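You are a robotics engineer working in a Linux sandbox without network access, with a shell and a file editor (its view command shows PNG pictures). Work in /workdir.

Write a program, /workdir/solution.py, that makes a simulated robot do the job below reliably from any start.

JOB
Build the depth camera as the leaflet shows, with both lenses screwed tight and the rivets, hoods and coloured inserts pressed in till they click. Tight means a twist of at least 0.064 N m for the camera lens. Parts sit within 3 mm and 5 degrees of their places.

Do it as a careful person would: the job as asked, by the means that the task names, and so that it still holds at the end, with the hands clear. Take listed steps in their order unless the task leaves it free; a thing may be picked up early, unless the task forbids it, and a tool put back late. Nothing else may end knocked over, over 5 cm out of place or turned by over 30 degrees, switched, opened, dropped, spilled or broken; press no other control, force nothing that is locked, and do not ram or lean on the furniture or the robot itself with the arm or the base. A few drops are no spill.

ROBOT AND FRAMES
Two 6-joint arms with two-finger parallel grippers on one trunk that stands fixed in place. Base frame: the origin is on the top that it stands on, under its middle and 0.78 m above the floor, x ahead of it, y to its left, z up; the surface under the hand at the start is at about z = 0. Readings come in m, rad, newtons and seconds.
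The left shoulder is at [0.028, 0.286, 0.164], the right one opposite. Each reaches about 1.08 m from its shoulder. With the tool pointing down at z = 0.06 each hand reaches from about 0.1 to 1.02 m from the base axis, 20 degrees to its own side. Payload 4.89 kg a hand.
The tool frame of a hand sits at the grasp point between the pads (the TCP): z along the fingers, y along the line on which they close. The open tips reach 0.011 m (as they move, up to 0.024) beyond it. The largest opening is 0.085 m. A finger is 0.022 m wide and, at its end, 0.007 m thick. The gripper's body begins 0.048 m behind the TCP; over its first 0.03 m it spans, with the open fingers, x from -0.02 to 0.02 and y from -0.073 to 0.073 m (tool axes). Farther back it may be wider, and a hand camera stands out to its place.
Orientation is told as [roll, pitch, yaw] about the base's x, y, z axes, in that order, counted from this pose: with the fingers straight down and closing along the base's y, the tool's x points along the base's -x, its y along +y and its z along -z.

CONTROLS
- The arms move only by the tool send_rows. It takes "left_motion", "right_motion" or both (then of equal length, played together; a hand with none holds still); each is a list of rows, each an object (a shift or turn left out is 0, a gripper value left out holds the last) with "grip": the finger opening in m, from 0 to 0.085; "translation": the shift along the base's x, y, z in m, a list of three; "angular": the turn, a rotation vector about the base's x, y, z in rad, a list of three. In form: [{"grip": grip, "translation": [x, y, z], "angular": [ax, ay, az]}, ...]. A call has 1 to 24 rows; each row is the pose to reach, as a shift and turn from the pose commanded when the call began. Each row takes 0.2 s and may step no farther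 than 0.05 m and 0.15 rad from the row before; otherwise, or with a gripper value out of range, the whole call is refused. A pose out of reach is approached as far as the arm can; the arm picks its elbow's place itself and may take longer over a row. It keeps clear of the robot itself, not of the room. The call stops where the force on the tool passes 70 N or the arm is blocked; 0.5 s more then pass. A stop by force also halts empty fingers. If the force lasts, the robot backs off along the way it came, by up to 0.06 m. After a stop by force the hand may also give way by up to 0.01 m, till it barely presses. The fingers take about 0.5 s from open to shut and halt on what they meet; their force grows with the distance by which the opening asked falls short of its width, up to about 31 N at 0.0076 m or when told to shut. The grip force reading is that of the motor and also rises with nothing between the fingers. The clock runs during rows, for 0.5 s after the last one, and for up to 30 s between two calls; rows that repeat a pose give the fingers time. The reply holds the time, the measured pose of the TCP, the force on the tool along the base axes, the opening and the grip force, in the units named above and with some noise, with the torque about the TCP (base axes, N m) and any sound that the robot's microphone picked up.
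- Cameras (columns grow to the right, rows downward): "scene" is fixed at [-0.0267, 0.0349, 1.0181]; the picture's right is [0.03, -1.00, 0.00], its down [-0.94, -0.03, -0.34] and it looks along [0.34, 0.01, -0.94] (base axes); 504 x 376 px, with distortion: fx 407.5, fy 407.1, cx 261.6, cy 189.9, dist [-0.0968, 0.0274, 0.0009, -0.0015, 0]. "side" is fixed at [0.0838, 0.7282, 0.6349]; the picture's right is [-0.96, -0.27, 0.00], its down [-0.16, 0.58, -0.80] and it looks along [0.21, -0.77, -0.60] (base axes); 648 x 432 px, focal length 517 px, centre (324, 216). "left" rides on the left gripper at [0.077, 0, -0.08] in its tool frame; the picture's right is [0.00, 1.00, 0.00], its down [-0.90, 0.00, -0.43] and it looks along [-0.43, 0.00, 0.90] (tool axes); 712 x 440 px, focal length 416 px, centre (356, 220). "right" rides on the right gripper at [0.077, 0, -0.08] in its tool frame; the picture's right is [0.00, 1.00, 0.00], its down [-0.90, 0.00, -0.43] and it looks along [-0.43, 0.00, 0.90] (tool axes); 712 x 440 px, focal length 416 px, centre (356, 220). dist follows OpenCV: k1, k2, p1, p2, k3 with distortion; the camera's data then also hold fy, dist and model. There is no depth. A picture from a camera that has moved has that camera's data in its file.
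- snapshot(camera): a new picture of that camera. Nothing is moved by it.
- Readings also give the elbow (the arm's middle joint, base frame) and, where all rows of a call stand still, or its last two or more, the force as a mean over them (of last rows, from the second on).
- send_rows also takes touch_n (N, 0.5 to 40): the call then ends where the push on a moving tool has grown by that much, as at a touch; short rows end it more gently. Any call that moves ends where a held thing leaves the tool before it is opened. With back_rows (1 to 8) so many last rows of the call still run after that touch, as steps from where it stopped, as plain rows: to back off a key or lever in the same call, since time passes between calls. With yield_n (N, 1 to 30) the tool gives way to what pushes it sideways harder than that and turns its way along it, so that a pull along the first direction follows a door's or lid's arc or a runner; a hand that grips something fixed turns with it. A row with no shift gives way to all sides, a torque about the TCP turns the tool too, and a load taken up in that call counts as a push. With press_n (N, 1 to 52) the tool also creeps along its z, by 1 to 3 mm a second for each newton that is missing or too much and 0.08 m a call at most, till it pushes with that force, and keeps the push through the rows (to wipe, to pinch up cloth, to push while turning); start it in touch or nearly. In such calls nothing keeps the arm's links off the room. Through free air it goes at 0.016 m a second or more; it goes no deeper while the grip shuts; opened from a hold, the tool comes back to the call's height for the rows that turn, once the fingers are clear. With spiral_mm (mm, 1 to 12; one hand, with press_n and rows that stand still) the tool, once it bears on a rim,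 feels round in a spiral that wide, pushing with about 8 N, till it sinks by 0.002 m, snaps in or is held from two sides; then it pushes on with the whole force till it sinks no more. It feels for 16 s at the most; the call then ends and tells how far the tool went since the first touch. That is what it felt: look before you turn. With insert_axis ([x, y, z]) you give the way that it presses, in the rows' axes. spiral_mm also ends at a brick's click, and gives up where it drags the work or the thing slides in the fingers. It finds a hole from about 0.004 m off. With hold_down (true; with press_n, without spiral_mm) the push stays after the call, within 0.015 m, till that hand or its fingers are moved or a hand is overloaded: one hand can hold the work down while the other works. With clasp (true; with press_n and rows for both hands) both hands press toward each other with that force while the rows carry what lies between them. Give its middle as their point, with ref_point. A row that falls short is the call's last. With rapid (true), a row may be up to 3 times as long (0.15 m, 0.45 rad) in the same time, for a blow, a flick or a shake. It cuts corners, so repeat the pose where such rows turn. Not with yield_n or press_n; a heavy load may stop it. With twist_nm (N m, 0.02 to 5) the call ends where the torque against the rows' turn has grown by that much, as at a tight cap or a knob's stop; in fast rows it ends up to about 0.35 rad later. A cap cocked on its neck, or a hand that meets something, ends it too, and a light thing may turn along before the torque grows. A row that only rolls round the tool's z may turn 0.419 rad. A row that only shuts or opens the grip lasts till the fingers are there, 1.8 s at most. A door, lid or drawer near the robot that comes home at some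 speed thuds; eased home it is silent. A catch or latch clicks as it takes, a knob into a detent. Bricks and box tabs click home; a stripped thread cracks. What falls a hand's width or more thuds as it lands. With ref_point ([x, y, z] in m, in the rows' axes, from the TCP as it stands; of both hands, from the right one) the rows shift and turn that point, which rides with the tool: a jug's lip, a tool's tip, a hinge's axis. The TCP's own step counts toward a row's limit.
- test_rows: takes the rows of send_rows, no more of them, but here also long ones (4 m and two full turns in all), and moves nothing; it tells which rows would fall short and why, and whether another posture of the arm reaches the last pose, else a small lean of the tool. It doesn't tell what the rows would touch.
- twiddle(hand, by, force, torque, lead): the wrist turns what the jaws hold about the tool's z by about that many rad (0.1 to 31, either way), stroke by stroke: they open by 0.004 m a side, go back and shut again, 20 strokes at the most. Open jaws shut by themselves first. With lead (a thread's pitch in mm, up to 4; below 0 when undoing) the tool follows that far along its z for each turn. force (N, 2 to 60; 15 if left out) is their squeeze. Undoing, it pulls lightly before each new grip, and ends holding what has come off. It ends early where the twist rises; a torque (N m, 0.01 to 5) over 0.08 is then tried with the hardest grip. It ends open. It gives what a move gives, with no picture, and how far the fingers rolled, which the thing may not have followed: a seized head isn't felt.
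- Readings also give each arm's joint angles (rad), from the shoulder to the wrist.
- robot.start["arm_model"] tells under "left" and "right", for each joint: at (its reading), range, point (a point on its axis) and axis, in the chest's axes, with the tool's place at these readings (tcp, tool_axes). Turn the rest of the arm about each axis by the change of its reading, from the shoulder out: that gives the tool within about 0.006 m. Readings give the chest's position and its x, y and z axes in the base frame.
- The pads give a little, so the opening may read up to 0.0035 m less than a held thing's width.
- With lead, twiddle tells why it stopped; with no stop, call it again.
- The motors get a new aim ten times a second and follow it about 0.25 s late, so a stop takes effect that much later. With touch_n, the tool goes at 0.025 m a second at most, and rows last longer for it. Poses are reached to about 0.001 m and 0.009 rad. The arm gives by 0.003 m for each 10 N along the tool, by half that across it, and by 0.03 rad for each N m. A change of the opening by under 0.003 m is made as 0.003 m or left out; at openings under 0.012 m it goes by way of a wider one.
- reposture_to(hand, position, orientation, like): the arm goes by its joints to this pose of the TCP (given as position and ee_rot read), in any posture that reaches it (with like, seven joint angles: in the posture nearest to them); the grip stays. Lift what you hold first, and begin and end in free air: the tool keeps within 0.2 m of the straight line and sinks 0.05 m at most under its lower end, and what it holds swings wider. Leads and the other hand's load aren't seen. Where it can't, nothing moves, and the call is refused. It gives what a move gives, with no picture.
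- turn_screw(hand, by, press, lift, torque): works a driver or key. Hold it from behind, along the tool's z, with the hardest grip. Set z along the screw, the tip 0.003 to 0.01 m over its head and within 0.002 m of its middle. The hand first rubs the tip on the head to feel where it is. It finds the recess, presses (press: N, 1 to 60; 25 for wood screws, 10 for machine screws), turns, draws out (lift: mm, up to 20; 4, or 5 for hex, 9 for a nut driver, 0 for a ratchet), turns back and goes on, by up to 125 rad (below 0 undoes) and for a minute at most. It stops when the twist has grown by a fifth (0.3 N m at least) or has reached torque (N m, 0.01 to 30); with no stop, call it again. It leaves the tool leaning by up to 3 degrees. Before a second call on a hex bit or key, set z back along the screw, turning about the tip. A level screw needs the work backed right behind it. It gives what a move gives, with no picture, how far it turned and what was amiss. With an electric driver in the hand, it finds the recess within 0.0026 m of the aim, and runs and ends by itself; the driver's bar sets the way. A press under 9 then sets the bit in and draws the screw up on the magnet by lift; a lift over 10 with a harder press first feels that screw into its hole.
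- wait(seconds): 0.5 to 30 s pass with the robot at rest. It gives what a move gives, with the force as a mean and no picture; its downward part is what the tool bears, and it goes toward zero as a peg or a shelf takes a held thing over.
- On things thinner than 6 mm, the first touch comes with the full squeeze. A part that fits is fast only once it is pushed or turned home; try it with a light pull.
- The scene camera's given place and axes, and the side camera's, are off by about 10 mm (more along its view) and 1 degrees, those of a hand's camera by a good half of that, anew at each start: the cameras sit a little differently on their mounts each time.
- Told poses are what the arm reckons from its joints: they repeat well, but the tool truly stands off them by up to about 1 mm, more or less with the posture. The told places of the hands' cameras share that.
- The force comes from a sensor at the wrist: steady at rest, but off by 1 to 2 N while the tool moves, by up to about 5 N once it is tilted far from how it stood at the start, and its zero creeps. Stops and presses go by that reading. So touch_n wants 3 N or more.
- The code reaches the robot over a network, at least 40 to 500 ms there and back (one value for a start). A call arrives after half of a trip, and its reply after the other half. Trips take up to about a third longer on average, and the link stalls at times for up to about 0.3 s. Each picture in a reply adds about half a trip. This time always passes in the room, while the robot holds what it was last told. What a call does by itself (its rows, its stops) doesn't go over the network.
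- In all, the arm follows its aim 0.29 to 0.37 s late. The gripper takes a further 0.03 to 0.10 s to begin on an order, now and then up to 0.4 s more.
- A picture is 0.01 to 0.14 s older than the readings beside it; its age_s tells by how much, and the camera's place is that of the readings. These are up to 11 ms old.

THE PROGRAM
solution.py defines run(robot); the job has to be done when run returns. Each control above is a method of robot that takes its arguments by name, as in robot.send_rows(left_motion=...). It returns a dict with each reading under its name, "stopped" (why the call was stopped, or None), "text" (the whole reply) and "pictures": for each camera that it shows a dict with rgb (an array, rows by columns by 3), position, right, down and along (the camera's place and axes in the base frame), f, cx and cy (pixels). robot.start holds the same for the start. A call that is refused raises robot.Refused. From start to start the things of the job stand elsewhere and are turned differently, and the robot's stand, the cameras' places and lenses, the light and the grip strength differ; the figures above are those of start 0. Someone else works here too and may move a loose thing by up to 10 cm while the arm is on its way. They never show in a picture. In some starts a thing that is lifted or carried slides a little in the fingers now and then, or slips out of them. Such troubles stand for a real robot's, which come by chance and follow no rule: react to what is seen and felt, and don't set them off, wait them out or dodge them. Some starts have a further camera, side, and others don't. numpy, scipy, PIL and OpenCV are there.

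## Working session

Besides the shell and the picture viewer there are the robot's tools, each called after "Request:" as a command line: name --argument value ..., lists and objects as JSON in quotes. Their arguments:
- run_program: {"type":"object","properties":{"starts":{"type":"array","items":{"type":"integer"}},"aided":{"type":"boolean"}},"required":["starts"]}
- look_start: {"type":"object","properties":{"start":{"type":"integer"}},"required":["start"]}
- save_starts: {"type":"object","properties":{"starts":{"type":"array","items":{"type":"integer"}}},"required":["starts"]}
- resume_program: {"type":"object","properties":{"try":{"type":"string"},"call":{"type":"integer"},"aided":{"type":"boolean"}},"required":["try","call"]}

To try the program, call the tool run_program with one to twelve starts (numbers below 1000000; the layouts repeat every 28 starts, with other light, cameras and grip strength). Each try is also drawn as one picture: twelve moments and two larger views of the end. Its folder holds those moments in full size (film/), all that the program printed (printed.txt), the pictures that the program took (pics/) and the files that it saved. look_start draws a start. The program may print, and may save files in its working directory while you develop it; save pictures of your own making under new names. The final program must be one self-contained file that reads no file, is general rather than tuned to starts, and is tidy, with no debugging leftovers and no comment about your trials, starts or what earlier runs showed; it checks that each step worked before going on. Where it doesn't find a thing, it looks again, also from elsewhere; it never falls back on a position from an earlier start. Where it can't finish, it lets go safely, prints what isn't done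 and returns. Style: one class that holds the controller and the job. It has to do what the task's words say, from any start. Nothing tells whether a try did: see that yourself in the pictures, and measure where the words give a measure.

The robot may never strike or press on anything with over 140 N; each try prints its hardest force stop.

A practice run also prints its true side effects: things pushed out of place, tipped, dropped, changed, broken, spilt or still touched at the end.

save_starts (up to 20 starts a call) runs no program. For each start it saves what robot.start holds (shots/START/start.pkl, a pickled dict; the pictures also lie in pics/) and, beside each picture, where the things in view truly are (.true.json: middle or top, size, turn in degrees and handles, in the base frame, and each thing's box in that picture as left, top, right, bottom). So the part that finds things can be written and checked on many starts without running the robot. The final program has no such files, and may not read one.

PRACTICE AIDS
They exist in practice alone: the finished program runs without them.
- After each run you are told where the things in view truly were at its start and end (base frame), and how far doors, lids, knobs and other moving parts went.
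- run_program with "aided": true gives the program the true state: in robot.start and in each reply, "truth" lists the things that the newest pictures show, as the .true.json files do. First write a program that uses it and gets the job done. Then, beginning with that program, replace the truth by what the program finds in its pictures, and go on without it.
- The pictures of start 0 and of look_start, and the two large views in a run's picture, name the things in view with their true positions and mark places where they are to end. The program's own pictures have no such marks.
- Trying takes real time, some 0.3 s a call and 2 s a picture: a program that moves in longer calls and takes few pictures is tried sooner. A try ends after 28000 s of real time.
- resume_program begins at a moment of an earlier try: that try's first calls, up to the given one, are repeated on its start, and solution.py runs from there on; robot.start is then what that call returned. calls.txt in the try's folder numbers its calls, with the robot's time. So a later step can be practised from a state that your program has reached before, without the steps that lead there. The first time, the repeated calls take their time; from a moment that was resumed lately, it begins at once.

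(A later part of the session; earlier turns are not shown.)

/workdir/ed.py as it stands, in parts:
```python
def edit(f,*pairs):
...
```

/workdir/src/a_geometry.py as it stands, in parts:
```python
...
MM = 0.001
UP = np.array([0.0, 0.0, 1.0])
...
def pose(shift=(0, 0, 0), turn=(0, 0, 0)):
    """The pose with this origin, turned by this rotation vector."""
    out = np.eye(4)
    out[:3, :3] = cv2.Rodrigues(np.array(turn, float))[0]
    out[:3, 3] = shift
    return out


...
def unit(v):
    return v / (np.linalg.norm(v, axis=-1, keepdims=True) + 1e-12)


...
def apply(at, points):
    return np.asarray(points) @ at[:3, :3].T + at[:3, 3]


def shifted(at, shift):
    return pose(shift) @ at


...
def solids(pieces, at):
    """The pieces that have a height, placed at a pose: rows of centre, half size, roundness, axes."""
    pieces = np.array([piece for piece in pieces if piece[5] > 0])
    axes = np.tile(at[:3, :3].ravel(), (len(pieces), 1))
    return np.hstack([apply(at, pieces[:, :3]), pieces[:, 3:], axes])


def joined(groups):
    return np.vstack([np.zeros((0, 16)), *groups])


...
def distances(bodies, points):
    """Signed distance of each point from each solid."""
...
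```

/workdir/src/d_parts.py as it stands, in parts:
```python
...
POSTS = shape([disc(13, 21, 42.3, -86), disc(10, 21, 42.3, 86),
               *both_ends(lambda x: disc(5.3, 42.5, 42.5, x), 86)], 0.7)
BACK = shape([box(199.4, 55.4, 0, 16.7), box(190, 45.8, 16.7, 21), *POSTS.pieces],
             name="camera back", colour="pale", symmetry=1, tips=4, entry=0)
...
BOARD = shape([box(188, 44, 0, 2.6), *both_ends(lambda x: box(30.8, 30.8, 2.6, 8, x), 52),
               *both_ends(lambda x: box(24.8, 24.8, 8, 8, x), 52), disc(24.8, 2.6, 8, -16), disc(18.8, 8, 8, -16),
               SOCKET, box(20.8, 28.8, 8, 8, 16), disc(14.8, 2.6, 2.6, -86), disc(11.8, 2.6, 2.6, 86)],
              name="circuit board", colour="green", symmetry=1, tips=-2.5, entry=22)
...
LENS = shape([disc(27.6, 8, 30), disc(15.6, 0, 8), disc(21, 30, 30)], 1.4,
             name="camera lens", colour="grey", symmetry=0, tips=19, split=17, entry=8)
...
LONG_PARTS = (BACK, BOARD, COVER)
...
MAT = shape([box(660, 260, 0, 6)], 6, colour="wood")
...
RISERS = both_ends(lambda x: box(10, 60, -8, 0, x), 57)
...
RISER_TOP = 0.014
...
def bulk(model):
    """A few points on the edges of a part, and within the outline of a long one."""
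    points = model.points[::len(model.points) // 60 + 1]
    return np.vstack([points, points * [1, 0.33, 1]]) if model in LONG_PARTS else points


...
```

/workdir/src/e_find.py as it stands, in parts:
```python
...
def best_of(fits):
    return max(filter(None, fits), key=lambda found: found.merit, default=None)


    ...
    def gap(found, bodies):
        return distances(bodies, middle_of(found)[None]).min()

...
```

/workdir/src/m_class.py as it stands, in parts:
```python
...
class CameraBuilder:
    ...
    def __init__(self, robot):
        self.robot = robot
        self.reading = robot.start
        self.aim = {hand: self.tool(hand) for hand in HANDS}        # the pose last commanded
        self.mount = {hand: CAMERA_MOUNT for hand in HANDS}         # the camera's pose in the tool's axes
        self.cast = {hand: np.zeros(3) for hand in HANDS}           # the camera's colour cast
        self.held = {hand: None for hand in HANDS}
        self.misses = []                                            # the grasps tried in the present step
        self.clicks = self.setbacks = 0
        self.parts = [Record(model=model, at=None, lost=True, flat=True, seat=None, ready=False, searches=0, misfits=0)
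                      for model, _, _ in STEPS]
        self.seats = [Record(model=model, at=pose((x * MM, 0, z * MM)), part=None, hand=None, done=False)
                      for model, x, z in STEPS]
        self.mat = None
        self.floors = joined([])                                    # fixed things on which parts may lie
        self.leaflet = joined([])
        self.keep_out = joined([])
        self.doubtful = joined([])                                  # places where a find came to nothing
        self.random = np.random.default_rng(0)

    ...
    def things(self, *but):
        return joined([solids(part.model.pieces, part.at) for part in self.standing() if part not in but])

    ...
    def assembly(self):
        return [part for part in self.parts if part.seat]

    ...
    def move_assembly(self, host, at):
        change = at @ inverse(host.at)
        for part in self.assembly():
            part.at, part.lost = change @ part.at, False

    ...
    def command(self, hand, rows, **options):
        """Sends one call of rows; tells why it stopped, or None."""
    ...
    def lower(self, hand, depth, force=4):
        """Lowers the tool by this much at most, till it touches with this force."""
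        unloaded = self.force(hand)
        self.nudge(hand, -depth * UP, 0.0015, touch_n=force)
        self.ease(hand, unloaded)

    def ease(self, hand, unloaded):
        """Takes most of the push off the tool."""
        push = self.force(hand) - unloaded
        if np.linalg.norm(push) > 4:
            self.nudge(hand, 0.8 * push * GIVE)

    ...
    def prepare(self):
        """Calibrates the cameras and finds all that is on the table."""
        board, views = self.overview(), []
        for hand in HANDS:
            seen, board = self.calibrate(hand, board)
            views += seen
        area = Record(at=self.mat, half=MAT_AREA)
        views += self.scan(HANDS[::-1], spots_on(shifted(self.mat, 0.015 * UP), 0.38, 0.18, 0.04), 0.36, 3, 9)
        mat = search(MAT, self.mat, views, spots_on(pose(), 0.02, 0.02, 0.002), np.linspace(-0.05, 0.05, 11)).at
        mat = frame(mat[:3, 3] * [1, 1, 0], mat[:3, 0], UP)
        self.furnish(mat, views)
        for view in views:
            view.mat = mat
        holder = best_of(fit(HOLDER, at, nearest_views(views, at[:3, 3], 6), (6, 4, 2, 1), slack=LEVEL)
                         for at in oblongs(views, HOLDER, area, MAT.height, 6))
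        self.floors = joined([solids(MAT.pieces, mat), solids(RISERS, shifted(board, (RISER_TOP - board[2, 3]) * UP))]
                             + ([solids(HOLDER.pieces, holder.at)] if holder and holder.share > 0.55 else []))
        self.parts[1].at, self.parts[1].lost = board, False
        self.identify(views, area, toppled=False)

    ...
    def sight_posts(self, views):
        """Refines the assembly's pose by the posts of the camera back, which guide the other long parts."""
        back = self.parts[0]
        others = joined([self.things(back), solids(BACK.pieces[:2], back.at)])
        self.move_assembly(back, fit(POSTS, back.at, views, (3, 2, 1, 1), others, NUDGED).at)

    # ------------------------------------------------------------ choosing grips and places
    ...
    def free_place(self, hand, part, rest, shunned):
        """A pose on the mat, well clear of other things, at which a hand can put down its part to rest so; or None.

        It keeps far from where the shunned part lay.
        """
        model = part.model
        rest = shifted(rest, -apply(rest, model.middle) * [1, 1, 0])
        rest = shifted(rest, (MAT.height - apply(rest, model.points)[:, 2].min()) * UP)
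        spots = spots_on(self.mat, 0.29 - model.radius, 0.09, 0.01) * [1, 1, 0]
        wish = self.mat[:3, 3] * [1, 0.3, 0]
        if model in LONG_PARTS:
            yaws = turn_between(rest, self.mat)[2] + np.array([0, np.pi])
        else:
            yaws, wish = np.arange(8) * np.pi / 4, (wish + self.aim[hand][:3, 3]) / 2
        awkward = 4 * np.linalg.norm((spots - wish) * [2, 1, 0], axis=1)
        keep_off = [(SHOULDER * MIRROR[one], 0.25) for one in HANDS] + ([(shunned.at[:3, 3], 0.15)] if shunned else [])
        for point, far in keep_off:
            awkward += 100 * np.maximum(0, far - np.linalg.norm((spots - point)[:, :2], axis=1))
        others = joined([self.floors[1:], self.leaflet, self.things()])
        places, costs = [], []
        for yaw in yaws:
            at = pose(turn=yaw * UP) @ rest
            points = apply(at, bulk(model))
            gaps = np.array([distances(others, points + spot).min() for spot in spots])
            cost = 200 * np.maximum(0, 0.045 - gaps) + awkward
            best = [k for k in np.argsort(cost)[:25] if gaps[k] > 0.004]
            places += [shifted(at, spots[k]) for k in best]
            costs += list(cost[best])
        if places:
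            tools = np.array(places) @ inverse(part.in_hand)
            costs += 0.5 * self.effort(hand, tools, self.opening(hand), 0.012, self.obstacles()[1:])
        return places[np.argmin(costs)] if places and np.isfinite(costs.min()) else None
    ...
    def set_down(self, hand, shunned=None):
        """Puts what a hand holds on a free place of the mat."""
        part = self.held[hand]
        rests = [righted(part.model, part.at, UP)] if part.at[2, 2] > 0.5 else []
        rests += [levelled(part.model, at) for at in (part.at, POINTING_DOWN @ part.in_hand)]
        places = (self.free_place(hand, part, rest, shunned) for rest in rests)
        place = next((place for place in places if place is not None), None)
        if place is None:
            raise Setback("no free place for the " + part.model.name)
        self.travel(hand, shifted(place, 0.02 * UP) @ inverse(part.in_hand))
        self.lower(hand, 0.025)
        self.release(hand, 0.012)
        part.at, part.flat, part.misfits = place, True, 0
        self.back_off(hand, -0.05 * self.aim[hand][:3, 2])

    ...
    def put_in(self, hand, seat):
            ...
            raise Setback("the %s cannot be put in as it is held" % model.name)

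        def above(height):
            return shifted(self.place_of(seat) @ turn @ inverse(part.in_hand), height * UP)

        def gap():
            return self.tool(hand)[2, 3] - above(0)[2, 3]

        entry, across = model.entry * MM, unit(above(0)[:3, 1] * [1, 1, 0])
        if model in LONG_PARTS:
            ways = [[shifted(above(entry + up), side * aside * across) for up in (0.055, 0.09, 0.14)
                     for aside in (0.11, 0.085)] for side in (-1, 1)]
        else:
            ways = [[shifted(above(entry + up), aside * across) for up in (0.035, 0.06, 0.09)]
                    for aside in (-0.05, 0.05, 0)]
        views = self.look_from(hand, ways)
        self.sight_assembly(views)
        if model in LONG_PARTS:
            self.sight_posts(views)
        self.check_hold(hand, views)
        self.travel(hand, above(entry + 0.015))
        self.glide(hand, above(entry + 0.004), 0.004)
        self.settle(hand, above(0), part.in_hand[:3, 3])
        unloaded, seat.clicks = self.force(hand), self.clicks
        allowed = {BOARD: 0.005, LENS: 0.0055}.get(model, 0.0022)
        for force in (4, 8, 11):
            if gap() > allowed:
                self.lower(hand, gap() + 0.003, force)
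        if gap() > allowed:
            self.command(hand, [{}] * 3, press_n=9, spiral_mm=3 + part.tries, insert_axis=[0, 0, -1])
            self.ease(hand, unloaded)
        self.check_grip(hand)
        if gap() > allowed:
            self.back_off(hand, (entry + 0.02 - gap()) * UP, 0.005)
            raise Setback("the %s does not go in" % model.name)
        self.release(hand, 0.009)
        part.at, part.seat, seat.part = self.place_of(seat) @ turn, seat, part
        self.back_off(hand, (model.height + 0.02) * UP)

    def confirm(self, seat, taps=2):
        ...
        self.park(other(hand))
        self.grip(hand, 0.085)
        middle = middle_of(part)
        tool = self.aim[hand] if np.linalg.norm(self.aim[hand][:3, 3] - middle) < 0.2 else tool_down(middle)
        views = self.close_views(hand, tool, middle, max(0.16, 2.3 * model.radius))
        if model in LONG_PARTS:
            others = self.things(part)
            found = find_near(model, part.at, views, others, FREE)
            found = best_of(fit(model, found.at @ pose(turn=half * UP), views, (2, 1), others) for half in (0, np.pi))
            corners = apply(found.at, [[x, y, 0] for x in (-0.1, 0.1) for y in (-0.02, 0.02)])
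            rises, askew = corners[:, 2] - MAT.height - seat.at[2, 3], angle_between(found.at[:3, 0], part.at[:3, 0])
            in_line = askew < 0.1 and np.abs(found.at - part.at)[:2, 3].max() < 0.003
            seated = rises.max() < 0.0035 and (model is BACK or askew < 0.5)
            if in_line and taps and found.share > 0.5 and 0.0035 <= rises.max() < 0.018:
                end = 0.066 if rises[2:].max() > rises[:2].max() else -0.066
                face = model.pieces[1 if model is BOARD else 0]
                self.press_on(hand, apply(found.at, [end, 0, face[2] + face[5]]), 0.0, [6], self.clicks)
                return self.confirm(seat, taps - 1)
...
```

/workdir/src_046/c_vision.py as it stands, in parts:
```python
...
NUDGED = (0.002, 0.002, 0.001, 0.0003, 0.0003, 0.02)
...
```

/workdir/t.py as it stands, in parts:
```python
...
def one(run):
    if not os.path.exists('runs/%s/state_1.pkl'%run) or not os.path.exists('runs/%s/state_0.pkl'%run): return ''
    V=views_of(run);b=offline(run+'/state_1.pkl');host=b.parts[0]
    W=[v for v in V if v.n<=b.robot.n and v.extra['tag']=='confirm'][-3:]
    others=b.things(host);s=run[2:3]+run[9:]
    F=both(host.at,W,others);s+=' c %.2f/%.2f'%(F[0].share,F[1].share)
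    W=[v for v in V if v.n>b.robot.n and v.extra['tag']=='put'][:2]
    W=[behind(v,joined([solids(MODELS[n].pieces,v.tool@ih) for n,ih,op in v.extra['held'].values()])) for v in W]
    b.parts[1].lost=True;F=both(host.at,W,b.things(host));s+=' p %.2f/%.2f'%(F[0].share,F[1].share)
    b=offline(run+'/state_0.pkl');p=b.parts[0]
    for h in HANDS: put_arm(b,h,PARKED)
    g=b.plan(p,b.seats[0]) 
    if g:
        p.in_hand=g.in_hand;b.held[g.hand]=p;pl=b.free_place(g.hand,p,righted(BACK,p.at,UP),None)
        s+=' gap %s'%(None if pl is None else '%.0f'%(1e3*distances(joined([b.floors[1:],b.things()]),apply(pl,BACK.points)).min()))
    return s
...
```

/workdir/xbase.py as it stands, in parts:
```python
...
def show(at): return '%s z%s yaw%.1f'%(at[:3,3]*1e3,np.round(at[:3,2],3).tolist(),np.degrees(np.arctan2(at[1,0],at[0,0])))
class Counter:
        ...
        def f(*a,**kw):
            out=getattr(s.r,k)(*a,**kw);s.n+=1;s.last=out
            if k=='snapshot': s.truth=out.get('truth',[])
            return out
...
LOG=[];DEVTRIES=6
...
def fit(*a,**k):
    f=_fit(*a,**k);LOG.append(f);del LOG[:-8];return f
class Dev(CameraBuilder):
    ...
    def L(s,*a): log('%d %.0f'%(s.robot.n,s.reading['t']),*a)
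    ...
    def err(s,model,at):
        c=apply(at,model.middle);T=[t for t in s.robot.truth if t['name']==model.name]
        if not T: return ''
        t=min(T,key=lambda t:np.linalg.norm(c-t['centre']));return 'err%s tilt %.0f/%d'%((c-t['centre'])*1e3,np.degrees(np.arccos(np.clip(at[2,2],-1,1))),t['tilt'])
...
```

```bash
cd /workdir; sed -i "s/b=offline(run+'\/state_0.pkl');p=b.parts\[0\]/b=offline(run+'\/state_0.pkl');b.misses=[];p=b.parts[0]/" t.py; time python t.py 2>&1 | tail -30; cat xbase.py
```

```text
01 c 0.59/0.30 p 0.70/0.61 gap 43 | 012 c 0.58/0.33 p 0.65/0.37 gap 37 | 021 c 0.53/0.31 p 0.75/0.52 gap 35
022 c 0.71/0.32 p 0.98/0.00 gap 37 | 023 c 0.57/0.33 p 0.82/0.75 gap 34 | 024 c 0.67/0.33 p 0.81/0.48 gap 50
025 c 0.63/0.38 p 0.98/0.63 gap 38 | 026 c 0.71/0.36 p 0.98/0.42 gap 37 | 027 c 0.62/0.35 p 0.73/0.56 gap 31
1100 c 0.62/0.29 p 0.85/0.66 gap 37 | 1101 c 0.60/0.30 p 0.74/0.46 gap 46 | 1103 c 0.64/0.32 p 0.00/0.08 gap 34
1104 c 0.51/0.26 p 0.99/0.91 gap 44 | 1105 c 0.58/0.32 p 0.63/0.53 gap 35 | 1106 c 0.52/0.26 p 0.94/0.71 gap 37
1107 c 0.64/0.33 p 0.71/0.53 gap 35 | 1108 c 0.69/0.34 p 0.92/0.46 gap 51 | 4101 c 0.64/0.33 p 0.67/0.45 gap 46
4102 c 0.61/0.34 p 0.87/0.66 gap 46 | 4106 c 0.64/0.39 p 0.96/0.75 gap 38 | 4109 c 0.60/0.29 p 0.85/0.46 gap 38
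4110 c 0.62/0.40 p 0.65/0.44 gap 37 | 4111 c 0.64/0.31 p 0.64/0.39 gap 32 | 4112 c 0.62/0.31 p 0.74/0.46 gap 46
4113 c 0.61/0.38 p 0.94/0.76 gap 42 | 6114 c 0.52/0.31 p 0.68/0.64 gap 33 | 6115 c 0.65/0.33 p 0.73/0.42 gap 15
6116 c 0.61/0.35 p 0.71/0.42 gap 11 | 6117 c 0.53/0.30 p 0.95/0.67 gap 16 | 6118 c 0.55/0.24 p 0.40/0.41 gap 33
6119 c 0.59/0.34 p 0.70/0.55 gap 37 | 6120 c 0.58/0.39 p 0.59/0.37 gap 31 | 6121 c 0.59/0.29 p 0.64/0.39 gap 36
7122 c 0.55/0.31 p 0.76/0.59 gap 47 | 7123 c 0.48/0.28 p 0.60/0.47 gap 45 | 7124 c 0.55/0.37 p 0.59/0.36 gap 38
7125 c 0.29/0.61 p 0.42/0.68 gap 36 | 7126 c 0.62/0.33 p 0.96/0.71 gap 34 | 7127 c 0.65/0.31 p 0.77/0.50 gap 20
7128 c 0.65/0.29 p 0.80/0.60 gap 36 | 7129 c 0.59/0.36 p 0.53/0.46 gap 46
import pickle,time,os,traceback
np.set_printoptions(precision=1,suppress=True,linewidth=200)
MODELS={m.name:m for m,_,_ in STEPS}
def show(at): return '%s z%s yaw%.1f'%(at[:3,3]*1e3,np.round(at[:3,2],3).tolist(),np.degrees(np.arctan2(at[1,0],at[0,0])))
class Counter:
    def __init__(s,r,n=0): s.r=r;s.n=n;s.start={**r.start,'pictures':{h:r.start.get('pictures',{}).get(h,dict(f=416.,cx=356.,cy=220.)) for h in HANDS}};s.Refused=r.Refused;s.truth=[]
    def __getattr__(s,k):
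        def f(*a,**kw):
            out=getattr(s.r,k)(*a,**kw);s.n+=1;s.last=out
            if k=='snapshot': s.truth=out.get('truth',[])
            return out
        return f
class Pk(pickle.Pickler):
    def persistent_id(s,o): return o.name if isinstance(o,Record) and hasattr(o,'pieces') and hasattr(o,'name') else ('R' if o is Record else None)
class Un(pickle.Unpickler):
    def persistent_load(s,k): return Record if k=='R' else MODELS[k]
LOG=[];DEVTRIES=6
def log(*a):
    with open('log.txt','a') as f: print(*a,file=f)
_fit=fit
def fit(*a,**k):
    f=_fit(*a,**k);LOG.append(f);del LOG[:-8];return f
class Dev(CameraBuilder):
    def persist(s,action,tries):
        return super().persist(action,min(tries,DEVTRIES))
    shots=[];tag='';t0=0
    def L(s,*a): log('%d %.0f'%(s.robot.n,s.reading['t']),*a)
    def look(s,hand):
        v=super().look(hand);s.shots.append(dict(hand=hand,png=cv2.imencode('.png',v.rgb,[cv2.IMWRITE_PNG_COMPRESSION,1])[1],camera=v.camera,blockers=v.blockers,tool=s.tool(hand),n=s.robot.n,tag=s.tag,cast=v.cast,truth=s.robot.truth,held={h:(p.model.name,p.in_hand,s.opening(h)) for h,p in s.held.items() if p}));return v
    def save(s): pickle.dump(s.shots,open('views.pkl','wb'))
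    def checkpoint(s,tag):
        d={k:v for k,v in vars(s).items() if k not in('robot','reading','shots') and not callable(v)}
        with open('state_%s.pkl'%tag,'wb') as f: Pk(f).dump((s.robot.n,d))
        s.L('== checkpoint',tag)
    def restore(s,path):
        s.robot.n,d=Un(open('/workdir/runs/'+path,'rb')).load();vars(s).update(d)
        for q in s.seats: vars(q).setdefault('hand','left')
        for p in s.parts: vars(p).setdefault('searches',0);vars(p).setdefault('misfits',0)
    def err(s,model,at):
        c=apply(at,model.middle);T=[t for t in s.robot.truth if t['name']==model.name]
        if not T: return ''
        t=min(T,key=lambda t:np.linalg.norm(c-t['centre']));return 'err%s tilt %.0f/%d'%((c-t['centre'])*1e3,np.degrees(np.arccos(np.clip(at[2,2],-1,1))),t['tilt'])
    def command(s,hand,rows,**o):
        try: st=super().command(hand,rows,**o)
        except Setback as e: s.L('     DROP' if 'fingers' in str(e) else e,hand[0],s.tool(hand)[:3,3]*1e3,'rows',len(rows),str(s.reading['stopped'])[:22],'since grip %.1f'%(s.reading['t']-s.t0),s.reading.get('heard'));raise
        h=s.reading.get('heard')
        if st or h or 'press_n' in o: s.L('     cmd',hand[0],o,s.tool(hand)[:3,3]*1e3,'F',s.force(hand),'Mz',s.reading[hand+'_moment'][2],re.sub(r'stopped in row|.(left|right) hand.:|the commanded pose.*|the force on the tool changed by as much as was asked','',st or '')[:110],h or '')
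        return st
    def in_reach(s,h,poses):
        r=super().in_reach(h,poses)
        if not r: s.L('     vetoed',h[0],len(poses),poses[-1][:3,3]*1e3,re.sub(r'.*fall short: ','',s.robot.last['text'])[:110])
        return r
    def prepare(s):
        s.tag='prep';super().prepare();s.L('prepared, lost',[p.model.name for p in s.parts if p.lost])
    def fill(s,seat):
        k=s.seats.index(seat)
        if seat.done: return
        if not os.path.exists('state_%d.pkl'%k): s.checkpoint(k)
        try: super().fill(seat)
        except Setback as e: s.L('!! SETBACK',k,e);raise
    def inspect(s,hand,part,tool):
        s.tag='inspect';a=part.at
        try: super().inspect(hand,part,tool)
        finally: s.L('  inspect',hand[0],part.model.name,'flat' if part.flat else 'TILTED','share %.2f'%LOG[-1].share,'moved',(apply(part.at,part.model.middle)-apply(a,part.model.middle))*1e3,s.err(part.model,part.at))
    def take(s,g):
        s.tag='take';s.L('  take',g.purpose,g.hand[0],'cost %.1f lean %.2f open %.0f/%.0f'%(g.cost,np.arccos(-g.tool[2,2]),g.width*1e3,g.opening*1e3));super().take(g)
    def close_on(s,hand,part,width):
        try: super().close_on(hand,part,width)
        finally:
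            s.t0=s.reading['t']
            if abs(s.opening(hand)-width)>0.0012: s.L('   closed %.1f for %.1f'%(s.opening(hand)*1e3,width*1e3))
    def check_hold(s,hand,views):
        p=s.held[hand];a=p.in_hand;m=p.model.middle;super().check_hold(hand,views)
        s.L('   hold',(apply(p.in_hand,m)-apply(a,m))*1e3,'dip %.1f'%(turn_between(a,p.in_hand)[1]*57.3),'after',s.err(p.model,s.tool(hand)@p.in_hand))
    def sight_posts(s,views):
        super().sight_posts(views);s.L('   posts %.2f'%LOG[-1].share,s.err(BACK,s.parts[0].at))
    def sight_assembly(s,views):
        host=s.host();a=host.at
        try: super().sight_assembly(views)
        finally: s.L('   host',host.model.name[-5:],len(views),'shares',[round(float(f.share),2) for f in LOG[-2:]],'moved',(host.at[:3,3]-a[:3,3])*1e3,s.err(host.model,host.at))
    def put_in(s,hand,seat):
        s.tag='put';p=s.held[hand];rel=s.release
        def r(h,play): s.L('   release at',(inverse(s.place_of(seat))@s.tool(h)@p.in_hand)[:3,3]*1e3,'F',s.force(h));rel(h,play)
        s.release=r
        try: super().put_in(hand,seat)
        finally: del s.release
    def twist(s,h,n=1):
        t=super().twist(h,n)
        if n>1: s.L('   untwisted Mz u%.3f'%t)
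        return t
    def confirm(s,seat,*a):
        s.tag='confirm';p=seat.part
        try: super().confirm(seat,*a)
        finally:
            if seat.model in LONG_PARTS:
                f=max(LOG[-2:],key=lambda f:f.merit);s.L('   confirm share %.2f/%.2f'%(f.share,min(g.share for g in LOG[-2:])),show(f.at),s.err(seat.model,f.at))
            else:
                f=max(LOG[-3:],key=lambda f:f.merit);s.L('   confirm share %.2f'%f.share,(inverse(s.place_of(seat))@f.at)[:3,3]*1e3,s.err(seat.model,s.place_of(seat)))
    def hand_over(s,g): s.tag='over';s.L('  hand over');super().hand_over(g)
    def drag(s,p): s.L('  drag',p.model.name,show(p.at));super().drag(p);s.L('  dragged',show(p.at))
    def set_down(s,h,*a):
        p=s.held[h];super().set_down(h,*a);s.L('  set down',p.model.name,show(p.at))
    def look_for(s,p):
        s.save()
        s.tag='search';s.L('  look for',p.model.name);super().look_for(p);s.L('  found',show(p.at),s.err(p.model,p.at),'lost',[q.model.name for q in s.parts if q.lost])
    def calibrate(s,hand,board):
        r=super().calibrate(hand,board);m=inverse(CAMERA_MOUNT)@s.mount[hand];s.L('  mount',hand[0],m[:3,3]*1e3,turn_between(pose(),m)*57.3,'share %.2f'%LOG[-1].share,s.err(BOARD,r[1]));return r
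    def screw_home(s,seat):
        super().screw_home(seat);s.L('  screwed')
def run(robot):
    b=Dev(Counter(robot))
    try:
        if RESUME:
            b.restore(RESUME);b.withdraw=lambda h:None;b.prepare=lambda:None
        if 'hook' in globals(): hook(b)
        b.build()
    except Exception: print(traceback.format_exc()[-900:])
    finally: b.save();print('cpu %.0f MB %d'%(time.process_time(),__import__('resource').getrusage(0).ru_maxrss/1024))
real	0m52.862s
user	1m31.885s
sys	0m10.091s
```

```bash
cd /workdir; cat src/e_find.py
```

```text
# ---------------------------------------------------------------- finding things

def grid_on(at, half_length, half_width, step):
    """A two-dimensional array of points on the xy plane of a pose."""
    x, y = np.meshgrid(*(np.arange(-half, half + 1e-6, step) for half in (half_length, half_width)))
    return apply(at, np.dstack([x, y, 0 * x]))


def spots_on(at, half_length, half_width, step):
    """The points of such a grid in a row."""
    return grid_on(at, half_length, half_width, step).reshape(-1, 3)


def ground_under(supports, points):
    """The height of the table, or of the highest level block, under each point."""
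    flat = points.reshape(-1, 3)
    heights, spread = np.zeros(len(flat)), np.linalg.norm(flat - flat[0], axis=1).max()
    for block in supports:
        local = np.abs(in_solid_axes(block[None], flat[:1])[0, 0, :2])
        if (local < block[3:5] + spread).all():
            local = np.abs(in_solid_axes(block[None], flat)[:, 0])
            over = (local[:, 0] < block[3] - 1.5 * MM) & (local[:, 1] < block[4] - 1.5 * MM)
            heights = np.maximum(heights, over * (block[2] + block[5]))
    return heights.reshape(points.shape[:-1])


def drops(model, at, supports, shifts=np.zeros((1, 3))):
    """The shifts, each with the rise or fall that then puts the part on the ground."""
    points = apply(at, model.points[::max(1, len(model.points) // 120)]) + shifts[:, None]
    return shifts + (ground_under(supports, points) - points[..., 2]).max(1)[:, None] * UP


def peaks_of(image, spacing, least, most):
    """Rows and columns of the highest local maxima of an image."""
    rows, columns = np.nonzero((image >= cv2.dilate(image, np.ones((spacing, spacing)))) & (image > least))
    return sorted(zip(rows, columns), key=lambda place: -image[place])[:most]


def oblongs(views, model, area, height, most):
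    """Likely poses of an oblong thing: where a patch of its size has more of its colour than the surroundings."""
    step = min(model.size[1] / 14, 0.01)
    grid = grid_on(shifted(area.at, (height + model.pieces[0][5] * 2) * UP), *area.half, step)
    image, count = coverage(views, model.colour, grid)
    image = np.float32(image * np.minimum(count, 1))
    reach = np.arange(-int(0.8 * model.size[0] / step), int(0.8 * model.size[0] / step) + 1) * step
    offsets = np.dstack(np.meshgrid(reach, reach))
    yaws, scores = np.arange(0, np.pi, np.pi / 60), []
    for yaw in yaws:
        beyond = (np.abs(offsets @ pose(turn=yaw * UP)[:2, :2]) - model.size[:2] / 2).max(2)
        within, around = beyond < 0, (beyond > 0) & (beyond < 3 * step)
        scores.append(cv2.filter2D(image, -1, np.float32(within / within.sum() - around / around.sum()),
                                   borderType=cv2.BORDER_CONSTANT))
    best = np.argmax(scores, 0)
    return [pose((*grid[place][:2], height), yaws[best[place]] * UP) @ pose(turn=turn_between(pose(), area.at))
            for place in peaks_of(np.max(scores, 0), 7, 0.08, most)]


def best_of(fits):
    return max(filter(None, fits), key=lambda found: found.merit, default=None)


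def find_mat(views):
    """The mat, with its y axis pointing away from the robot."""
    for at in oblongs(views, MAT, Record(at=pose((0.35, 0, 0)), half=(0.45, 0.7)), 0.0, 1):
        return fit(MAT, at if at[0, 1] > 0 else at @ pose(turn=np.pi * UP), views, (14, 10, 6), slack=LEVEL).at
    return None


def search(model, at, views, shifts, yaws=(0,), slack=LEVEL):
    """The best fit of a model that starts from one of these shifts and turns about the vertical."""
    guesses = []
    for yaw in yaws:
        guess = turned(at, at[:3, 3], yaw * UP)
        scores = edge_scores(model, guess, views, shifts)
        guesses += [(scores[k], shifted(guess, shifts[k])) for k in np.argsort(-scores)[:5]]
    guesses.sort(key=lambda guess: -guess[0])
    return best_of(fit(model, at, views, (3, 2, 1), slack=slack) for _, at in guesses[:5])


def find_leaflet(views, mat):
    """The leaflet leans back beyond the mat's far edge."""
    at = mat @ pose((0, MAT.size[1] / 2 + 0.03, 0.005), (-LEAFLET_LEAN, 0, 0))
    shifts = spots_on(mat, 0.36, 0.06, 0.003) - mat[:3, 3]
    return search(LEAFLET, at, views, shifts, slack=(0.01, 0.01, 0.001, 0.002, 0.002, 0.03))


def green_patch(view, near):
    """Middle, heading and length of the green patch that the circuit board makes near this pose."""
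    area = np.zeros(view.rgb.shape[:2], np.uint8)
    corners = apply(near, [[x, y, 0] for x, y in ((-0.12, -0.045), (0.12, -0.045), (0.12, 0.045), (-0.12, 0.045))])
    cv2.fillConvexPoly(area, project(view, corners).astype(np.int32), 1)
    mask = cv2.morphologyEx(np.uint8(layer(view, "green")) * area, cv2.MORPH_OPEN, np.ones((3, 3)))
    contours = cv2.findContours(cv2.morphologyEx(mask, cv2.MORPH_CLOSE, np.ones((9, 9))),
                                cv2.RETR_EXTERNAL, cv2.CHAIN_APPROX_NONE)[0]
    if not contours:
        return near[:3, 3], 0.0, 0.0
    rim = on_level(view, max(contours, key=cv2.contourArea)[:, 0], near[2, 3] + 0.002)
    middle, size, degrees = cv2.minAreaRect(rim[:, :2].astype(np.float32))
    return np.array([*middle, rim[0, 2]]), np.radians(degrees + 90 * (size[0] < size[1])), max(size)


def mount_from_board(views, near):
    """Corrects the camera of these views of the circuit board and finds the board."""
    for _ in range(2):
        rows, gaps, turns = [0.05 * np.eye(5)], [0.05 * np.array([0, 0, 0, *near[:2, 3]])], 0
        for view in views:
            middle, yaw, length = green_patch(view, near)
            if abs(length / BOARD.size[0] - 1) < 0.13:
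                ray = middle - view.camera[:3, 3]
                slide = (np.eye(3) - np.outer(ray / ray[2], UP))[:2]
                rows += [np.hstack([-slide @ view.camera[:3, :3], np.eye(2)]), [[*view.camera[2, :3], 0, 0]]]
                gaps += [middle[:2], [-ray[2] * (BOARD.size[0] / length - 1)]]
                turns += np.exp(2j * yaw)
        solution = np.linalg.lstsq(np.vstack(rows), np.concatenate(gaps), rcond=None)[0]
        for view in views:
            view.camera = view.camera @ pose(solution[:3])
    guesses = [pose((*solution[3:], RISER_TOP), (np.angle(turns) / 2 + half) * UP) for half in (0, np.pi)]
    found = best_of(fit(BOARD, at, views, (5, 3, 2), slack=LEVEL) for at in guesses)
    found.at[2, 3] = RISER_TOP
    return fit(BOARD, found.at, views, (3, 3, 2, 1.5, 1, 1), slack=(0.02, 0.02, 1e-5, 0.001, 0.001, 0.3), remount=True)


def nearest_views(views, point, most):
    """The views that show a point best, from different sides."""
    ring = point + 0.018 * np.array([[heading(angle) for angle in np.arange(6) * np.pi / 3]])
    sights = np.reshape([view.camera[:3, 3] - point for view in views], (-1, 3))
    worth = np.array([in_sight(view, ring).mean() ** 3 for view in views]) / np.linalg.norm(sights, axis=1)
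    chosen = []
    while len(chosen) < most and worth.max(initial=0) > 0.2:
        chosen.append(int(np.argmax(worth)))
        worth *= np.minimum(1, np.linalg.norm(unit(sights) - unit(sights[chosen[-1]]), axis=1) / 0.4)
    return [views[k] for k in chosen]


def resting_fit(model, at, views, others, supports, blurs=(3, 2, 1)):
    """Fits a loose part: flat on the ground, unless it clearly leans."""
    free = fit(model, at, views, blurs, others)
    at = levelled(model, free.at)
    flat = fit(model, shifted(at, drops(model, at, supports)[0]), views, blurs, others, LEVEL)
    on_step = np.ptp(ground_under(supports, apply(flat.at, model.points))) > 0
    on_step &= model in LONG_PARTS or angle_to(at, free.at) > 0.09
    afloat = abs(drops(model, free.at, supports)[0, 2]) * (model in SMALL_PARTS)
    free.flat, flat.flat = False, True
    return free if free.share > flat.share + (0.02 if on_step else 0.12) + 20 * afloat else flat


def leanings(model, at):
    """A pose of a small part, and for a square one those that lean to each side from it but look alike from above."""
    axes = (*at[:3, :2].T, *-at[:3, :2].T) if model.symmetry else ()
    return [at] + [turned(at, apply(at, model.height * UP), 0.38 * axis) for axis in axes]


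def colour_share(found, views):
    """How much of a fitted part has the right colour."""
    model = found.model
    piece = model.pieces[0]
    points = apply(found.at, piece[:3] + 0.7 * (model.points[model.owners == 0] - piece[:3]))
    share, count = coverage(views, model.colour, points[None])
    return np.average(share, weights=count + 1e-9)


def find_small(model, point, views, others, supports, toppled=True):
    """The pose in which a small part near this point agrees best with the views.

    Without toppled, a square part is taken to stand on its foot.
    """
    views = nearest_views(views, point, 6)
    shifts = spots_on(pose(), 11 * model.spacing, 11 * model.spacing, model.spacing)
    shifts = shifts[np.linalg.norm(shifts, axis=1) < 11.5 * model.spacing]
    ring = np.array([heading(angle) for angle in np.arange(16) * np.pi / 8])
    downhill = -(ground_under(supports, point + 0.022 * ring) @ ring)
    rests = rests_of(model)[:None if toppled or model.symmetry == 0 else 1]
    if np.linalg.norm(downhill) > MM:
        hinge = np.cross(UP, unit(downhill))
        rests.append([pose(turn=lean * hinge) @ turn for turn in rests[0] for lean in (0.25, 0.45)])
    fits = []
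    for turns in rests if len(views) > 1 else ():
        guesses = []
        for turn in turns:
            at = shifted(turn @ pose(-model.middle), point)
            at = shifted(at, drops(model, at, supports)[0])
            placed = drops(model, at, supports, shifts)
            scores = edge_scores(model, at, views[:4], placed)
            guesses.append((scores.max(), shifted(at, placed[np.argmax(scores)])))
        guesses.sort(key=lambda guess: -guess[0])
        for _, at in guesses[:4 if model.colour != "grey" else 1 if model.symmetry else 3]:
            found = resting_fit(model, at, views, others, supports)
            likelihood = 1 if model.symmetry == 0 or found.at[2, 2] > 0.8 else 0.6
            found.merit = min(found.merit, found.merit * likelihood * min(1, colour_share(found, views) / 0.7))
            fits.append(found)
    return best_of(fits)


def either_way(model, at, views, others, supports):
    """The fit of a long part near a pose, whichever way round it lies."""
    return best_of(resting_fit(model, at @ pose(turn=half * UP), views, others, supports, (8, 5, 3, 2, 1))
                   for half in (0, np.pi))


def find_near(model, at, views, others, slack):
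    """The fit of a long part that may have been pushed a little from this pose."""
    def from_starts(alongs, asides, yaws):
        return best_of(fit(model, at @ pose((along, aside, 0), yaw * UP), views, (8, 5, 3, 2), others, slack)
                       for along, aside, yaw in itertools.product(alongs, asides, yaws))

    found = fit(model, from_starts((0, -0.008, 0.008), [0], [0]).at, views, (1.5, 1), others, slack)
    if found.share < 0.6:
        wider = from_starts((0, -0.012, 0.012), (0, -0.01, 0.01), (0, -0.1, 0.1))
        found = best_of([found, fit(model, wider.at, views, (1.5, 1), others, slack)])
    return found


def find_long(model, views, area, others, supports, toppled):
    """The fit of a long part in an area; with toppled, it may also lean on something or lie on any side."""
    height = ground_under(supports, area.at[None, :3, 3])[0]
    guesses = oblongs(views, model, area, height, 3)
    found = best_of(either_way(model, at, nearest_views(views, at[:3, 3], 7), others, supports) for at in guesses)
    if toppled and guesses and found.share < 0.65:
        leans = [(roll, dip, 0) for roll in (0, -0.45, 0.45) for dip in (0, -0.18, 0.18)]
        rolls = [(np.pi / 2, 0, 0), (-np.pi / 2, 0, 0), (np.pi, 0, 0)]
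        turns = [turned(pose(), model.middle, turn) for turn in leans + rolls]
        raised = [at for rise in (0.005, 0.02, 0.04) for at in oblongs(views, model, area, height + rise, 1)]
        rough = best_of(fit(model, at @ turn, nearest_views(views, at[:3, 3], 4), (12, 8, 5, 3, 2), others)
                        for at in raised for turn in turns)
        if rough:
            near = nearest_views(views, rough.at[:3, 3], 7)
            found = best_of([found, either_way(model, rough.at, near, others, supports)])
    return found


def blobs(views, colour, area):
    """Places where the views agree on a small patch of this colour, the clearest first."""
    grid = grid_on(shifted(area.at, 0.013 * UP), *area.half, 0.002)
    image, count = coverage(views, colour, grid)
    image = np.float32(image * np.minimum(count, 2) / 2)
    blur, most = (4, 14) if colour == "grey" else (1.5, 3)
    image = cv2.GaussianBlur(image, (0, 0), blur) - 0.7 * cv2.GaussianBlur(image, (0, 0), 13)
    return [grid[place] for place in peaks_of(image, 11, 0.2, most)]


def find_parts(models, views, area, known, doubtful, supports, toppled):
    """Fits of as many of these parts as the views show in an area, apart from the known solids.

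    A fit inside one of the doubtful solids counts for less.
    """
    def gap(found, bodies):
        return distances(bodies, middle_of(found)[None]).min()

    parts = []
    clearest_first = sorted(models, key=lambda model: (model.colour == "grey", -model.radius))
    for colour in dict.fromkeys(model.colour for model in clearest_first):
        for model in (one for one in LONG_PARTS if one.colour == colour and one in models):
            found = find_long(model, views, area, known, supports, toppled)
            if found and found.share > 0.5:
                parts.append(found)
                known = joined([known, solids(model.pieces, found.at)])
        wanted = [model for model in models if model.colour == colour and model in SMALL_PARTS]
        fits, leaders = [], []
        for point in blobs([behind(view, known) for view in views], colour, area) if wanted else ():
            taken = any(np.linalg.norm(middle_of(one) - point) < 0.02 for one in leaders if one.merit > 4)
            if not taken and sum(one.merit > 6.5 for one in leaders) < len(wanted):
                here = [find_small(model, point, views, known, supports, toppled) for model in dict.fromkeys(wanted)]
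                fits += filter(None, here)
                leaders += filter(None, [best_of(here)])
        for found in sorted(fits, key=lambda found: -found.merit * (0.5 if gap(found, doubtful) < 0 else 1)):
            if found.model in wanted and gap(found, known) > 0.003 and found.merit > (1.5 if colour == "grey" else 0.3):
                wanted.remove(found.model)
                parts.append(found)
                known = joined([known, solids(found.model.pieces, found.at)])
    return parts
```

```bash
cd /workdir; cp -r src src_047; cat > e1.py <<'EOF'
from ed import edit
edit('src/e_find.py',
('''def find_long(model, views,''','''def fit_posts(at, views, others):
    """The fit of the posts of a camera back near this pose. They differ in width, and so tell its ends apart."""
    return fit(POSTS, at, views, (3, 2, 1, 1), joined([others, solids(BACK.pieces[:2], at)]), NUDGED)


def find_long(model, views,'''))
edit('src/m_class.py',
('''        others = joined([self.things(back), solids(BACK.pieces[:2], back.at)])
        self.move_assembly(back, fit(POSTS, back.at, views, (3, 2, 1, 1), others, NUDGED).at)
''','''        same, reverse = (fit_posts(back.at @ pose(turn=half * UP), views, self.things(back)) for half in (0, np.pi))
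        mistaken = len(self.assembly()) == 1 and reverse.share > same.share + 0.15
        self.move_assembly(back, reverse.at if mistaken else same.at)
'''),
('''            found = best_of(fit(model, found.at @ pose(turn=half * UP), views, (2, 1), others) for half in (0, np.pi))
''','''            found = max((fit(model, found.at @ pose(turn=half * UP), views, (2, 1), others) for half in (0, np.pi)),
                        key=lambda one: fit_posts(one.at, views, others).share if model is BACK else one.merit)
'''),
('''        self.mat = None
''','''        self.mat = None
        self.rack = None                                            # the circuit board's pose on its risers
'''),
('''        self.floors = joined([solids(MAT.pieces, mat), solids(RISERS, shifted(board, (RISER_TOP - board[2, 3]) * UP))]
''','''        self.rack = shifted(board, (RISER_TOP - board[2, 3]) * UP)
        self.floors = joined([solids(MAT.pieces, mat), solids(RISERS, self.rack)]
'''),
('''        It keeps far from where the shunned part lay.
''','''        It keeps far from where the shunned part lay. The circuit board goes back on its risers if they are free.
'''),
('''        places, costs = [], []
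        for yaw in yaws:
''','''        places, costs = [], []
        if model is BOARD and distances(self.things(), apply(self.rack, bulk(model))).min() > 0.004:
            places, costs = [self.rack @ pose(turn=half * UP) for half in (0, np.pi)], [0.0, 0.0]
        for yaw in yaws:
'''),
('''        """Puts what a hand holds on a free place of the mat."""
''','''        """Puts what a hand holds on a free place of the mat; a long part that finds none goes back where it was."""
'''),
('''        place = next((place for place in places if place is not None), None)
''','''        place = next((place for place in places if place is not None), part.at if part.model in LONG_PARTS else None)
'''),
('''        entry, across = model.entry * MM, unit(above(0)[:3, 1] * [1, 1, 0])
''','''        def sink():
            for force in (4, 8, 11):
                if gap() > allowed:
                    self.lower(hand, gap() + 0.003, force)

        allowed = {BOARD: 0.005, LENS: 0.0055}.get(model, 0.0022)
        entry, across = model.entry * MM, unit(above(0)[:3, 1] * [1, 1, 0])
'''),
('''        allowed = {BOARD: 0.005, LENS: 0.0055}.get(model, 0.0022)
        for force in (4, 8, 11):
            if gap() > allowed:
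                self.lower(hand, gap() + 0.003, force)
        if gap() > allowed:
            self.command(hand, [{}] * 3, press_n=9, spiral_mm=3 + part.tries, insert_axis=[0, 0, -1])
            self.ease(hand, unloaded)
''','''        sink()
        if gap() > allowed:
            self.command(hand, [{}] * 3, press_n=9, spiral_mm=3 + part.tries, insert_axis=[0, 0, -1])
            self.ease(hand, unloaded)
            sink()
'''))
edit('xbase.py',
('''                f=max(LOG[-2:],key=lambda f:f.merit);s.L('   confirm share %.2f/%.2f'%(f.share,min(g.share for g in LOG[-2:])),show(f.at),s.err(seat.model,f.at))''',
'''                s.L('   confirm shares',[round(float(f.share),2) for f in LOG[-4 if seat.model is BACK else -2:]],show(p.at),s.err(seat.model,p.at))'''),
("s.L('   posts %.2f'%LOG[-1].share,","s.L('   posts %.2f/%.2f'%(LOG[-2].share,LOG[-1].share),"))
EOF
python e1.py && ./mk.sh && python names.py; awk 'length>120' src/*.py; grep -n "rack" src/m_class.py; cat build.py
```

```text
2153 lines
undefined hook run
unused persistent_id
unused persistent_load
attrs? set()
18:    """Drives the two arms, keeps track of the parts, and works through the leaflet."""
34:        self.rack = None                                            # the circuit board's pose on its risers
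400:        self.rack = shifted(board, (RISER_TOP - board[2, 3]) * UP)
401:        self.floors = joined([solids(MAT.pieces, mat), solids(RISERS, self.rack)]
630:        if model is BOARD and distances(self.things(), apply(self.rack, bulk(model))).min() > 0.004:
631:            places, costs = [self.rack @ pose(turn=half * UP) for half in (0, np.pi)], [0.0, 0.0]
import glob,sys
src=''.join(open(f).read() for f in sorted(glob.glob('/workdir/src/[a-y]_*.py')))
if len(sys.argv)>1: src+='\n\n'+''.join(open('/workdir/'+f).read()+'\n' for f in sys.argv[1:])
else: src+=open('/workdir/src/z_run.py').read()
open('/workdir/solution.py','w').write(src);compile(src,'s','exec');print(len(src.splitlines()),'lines')
```

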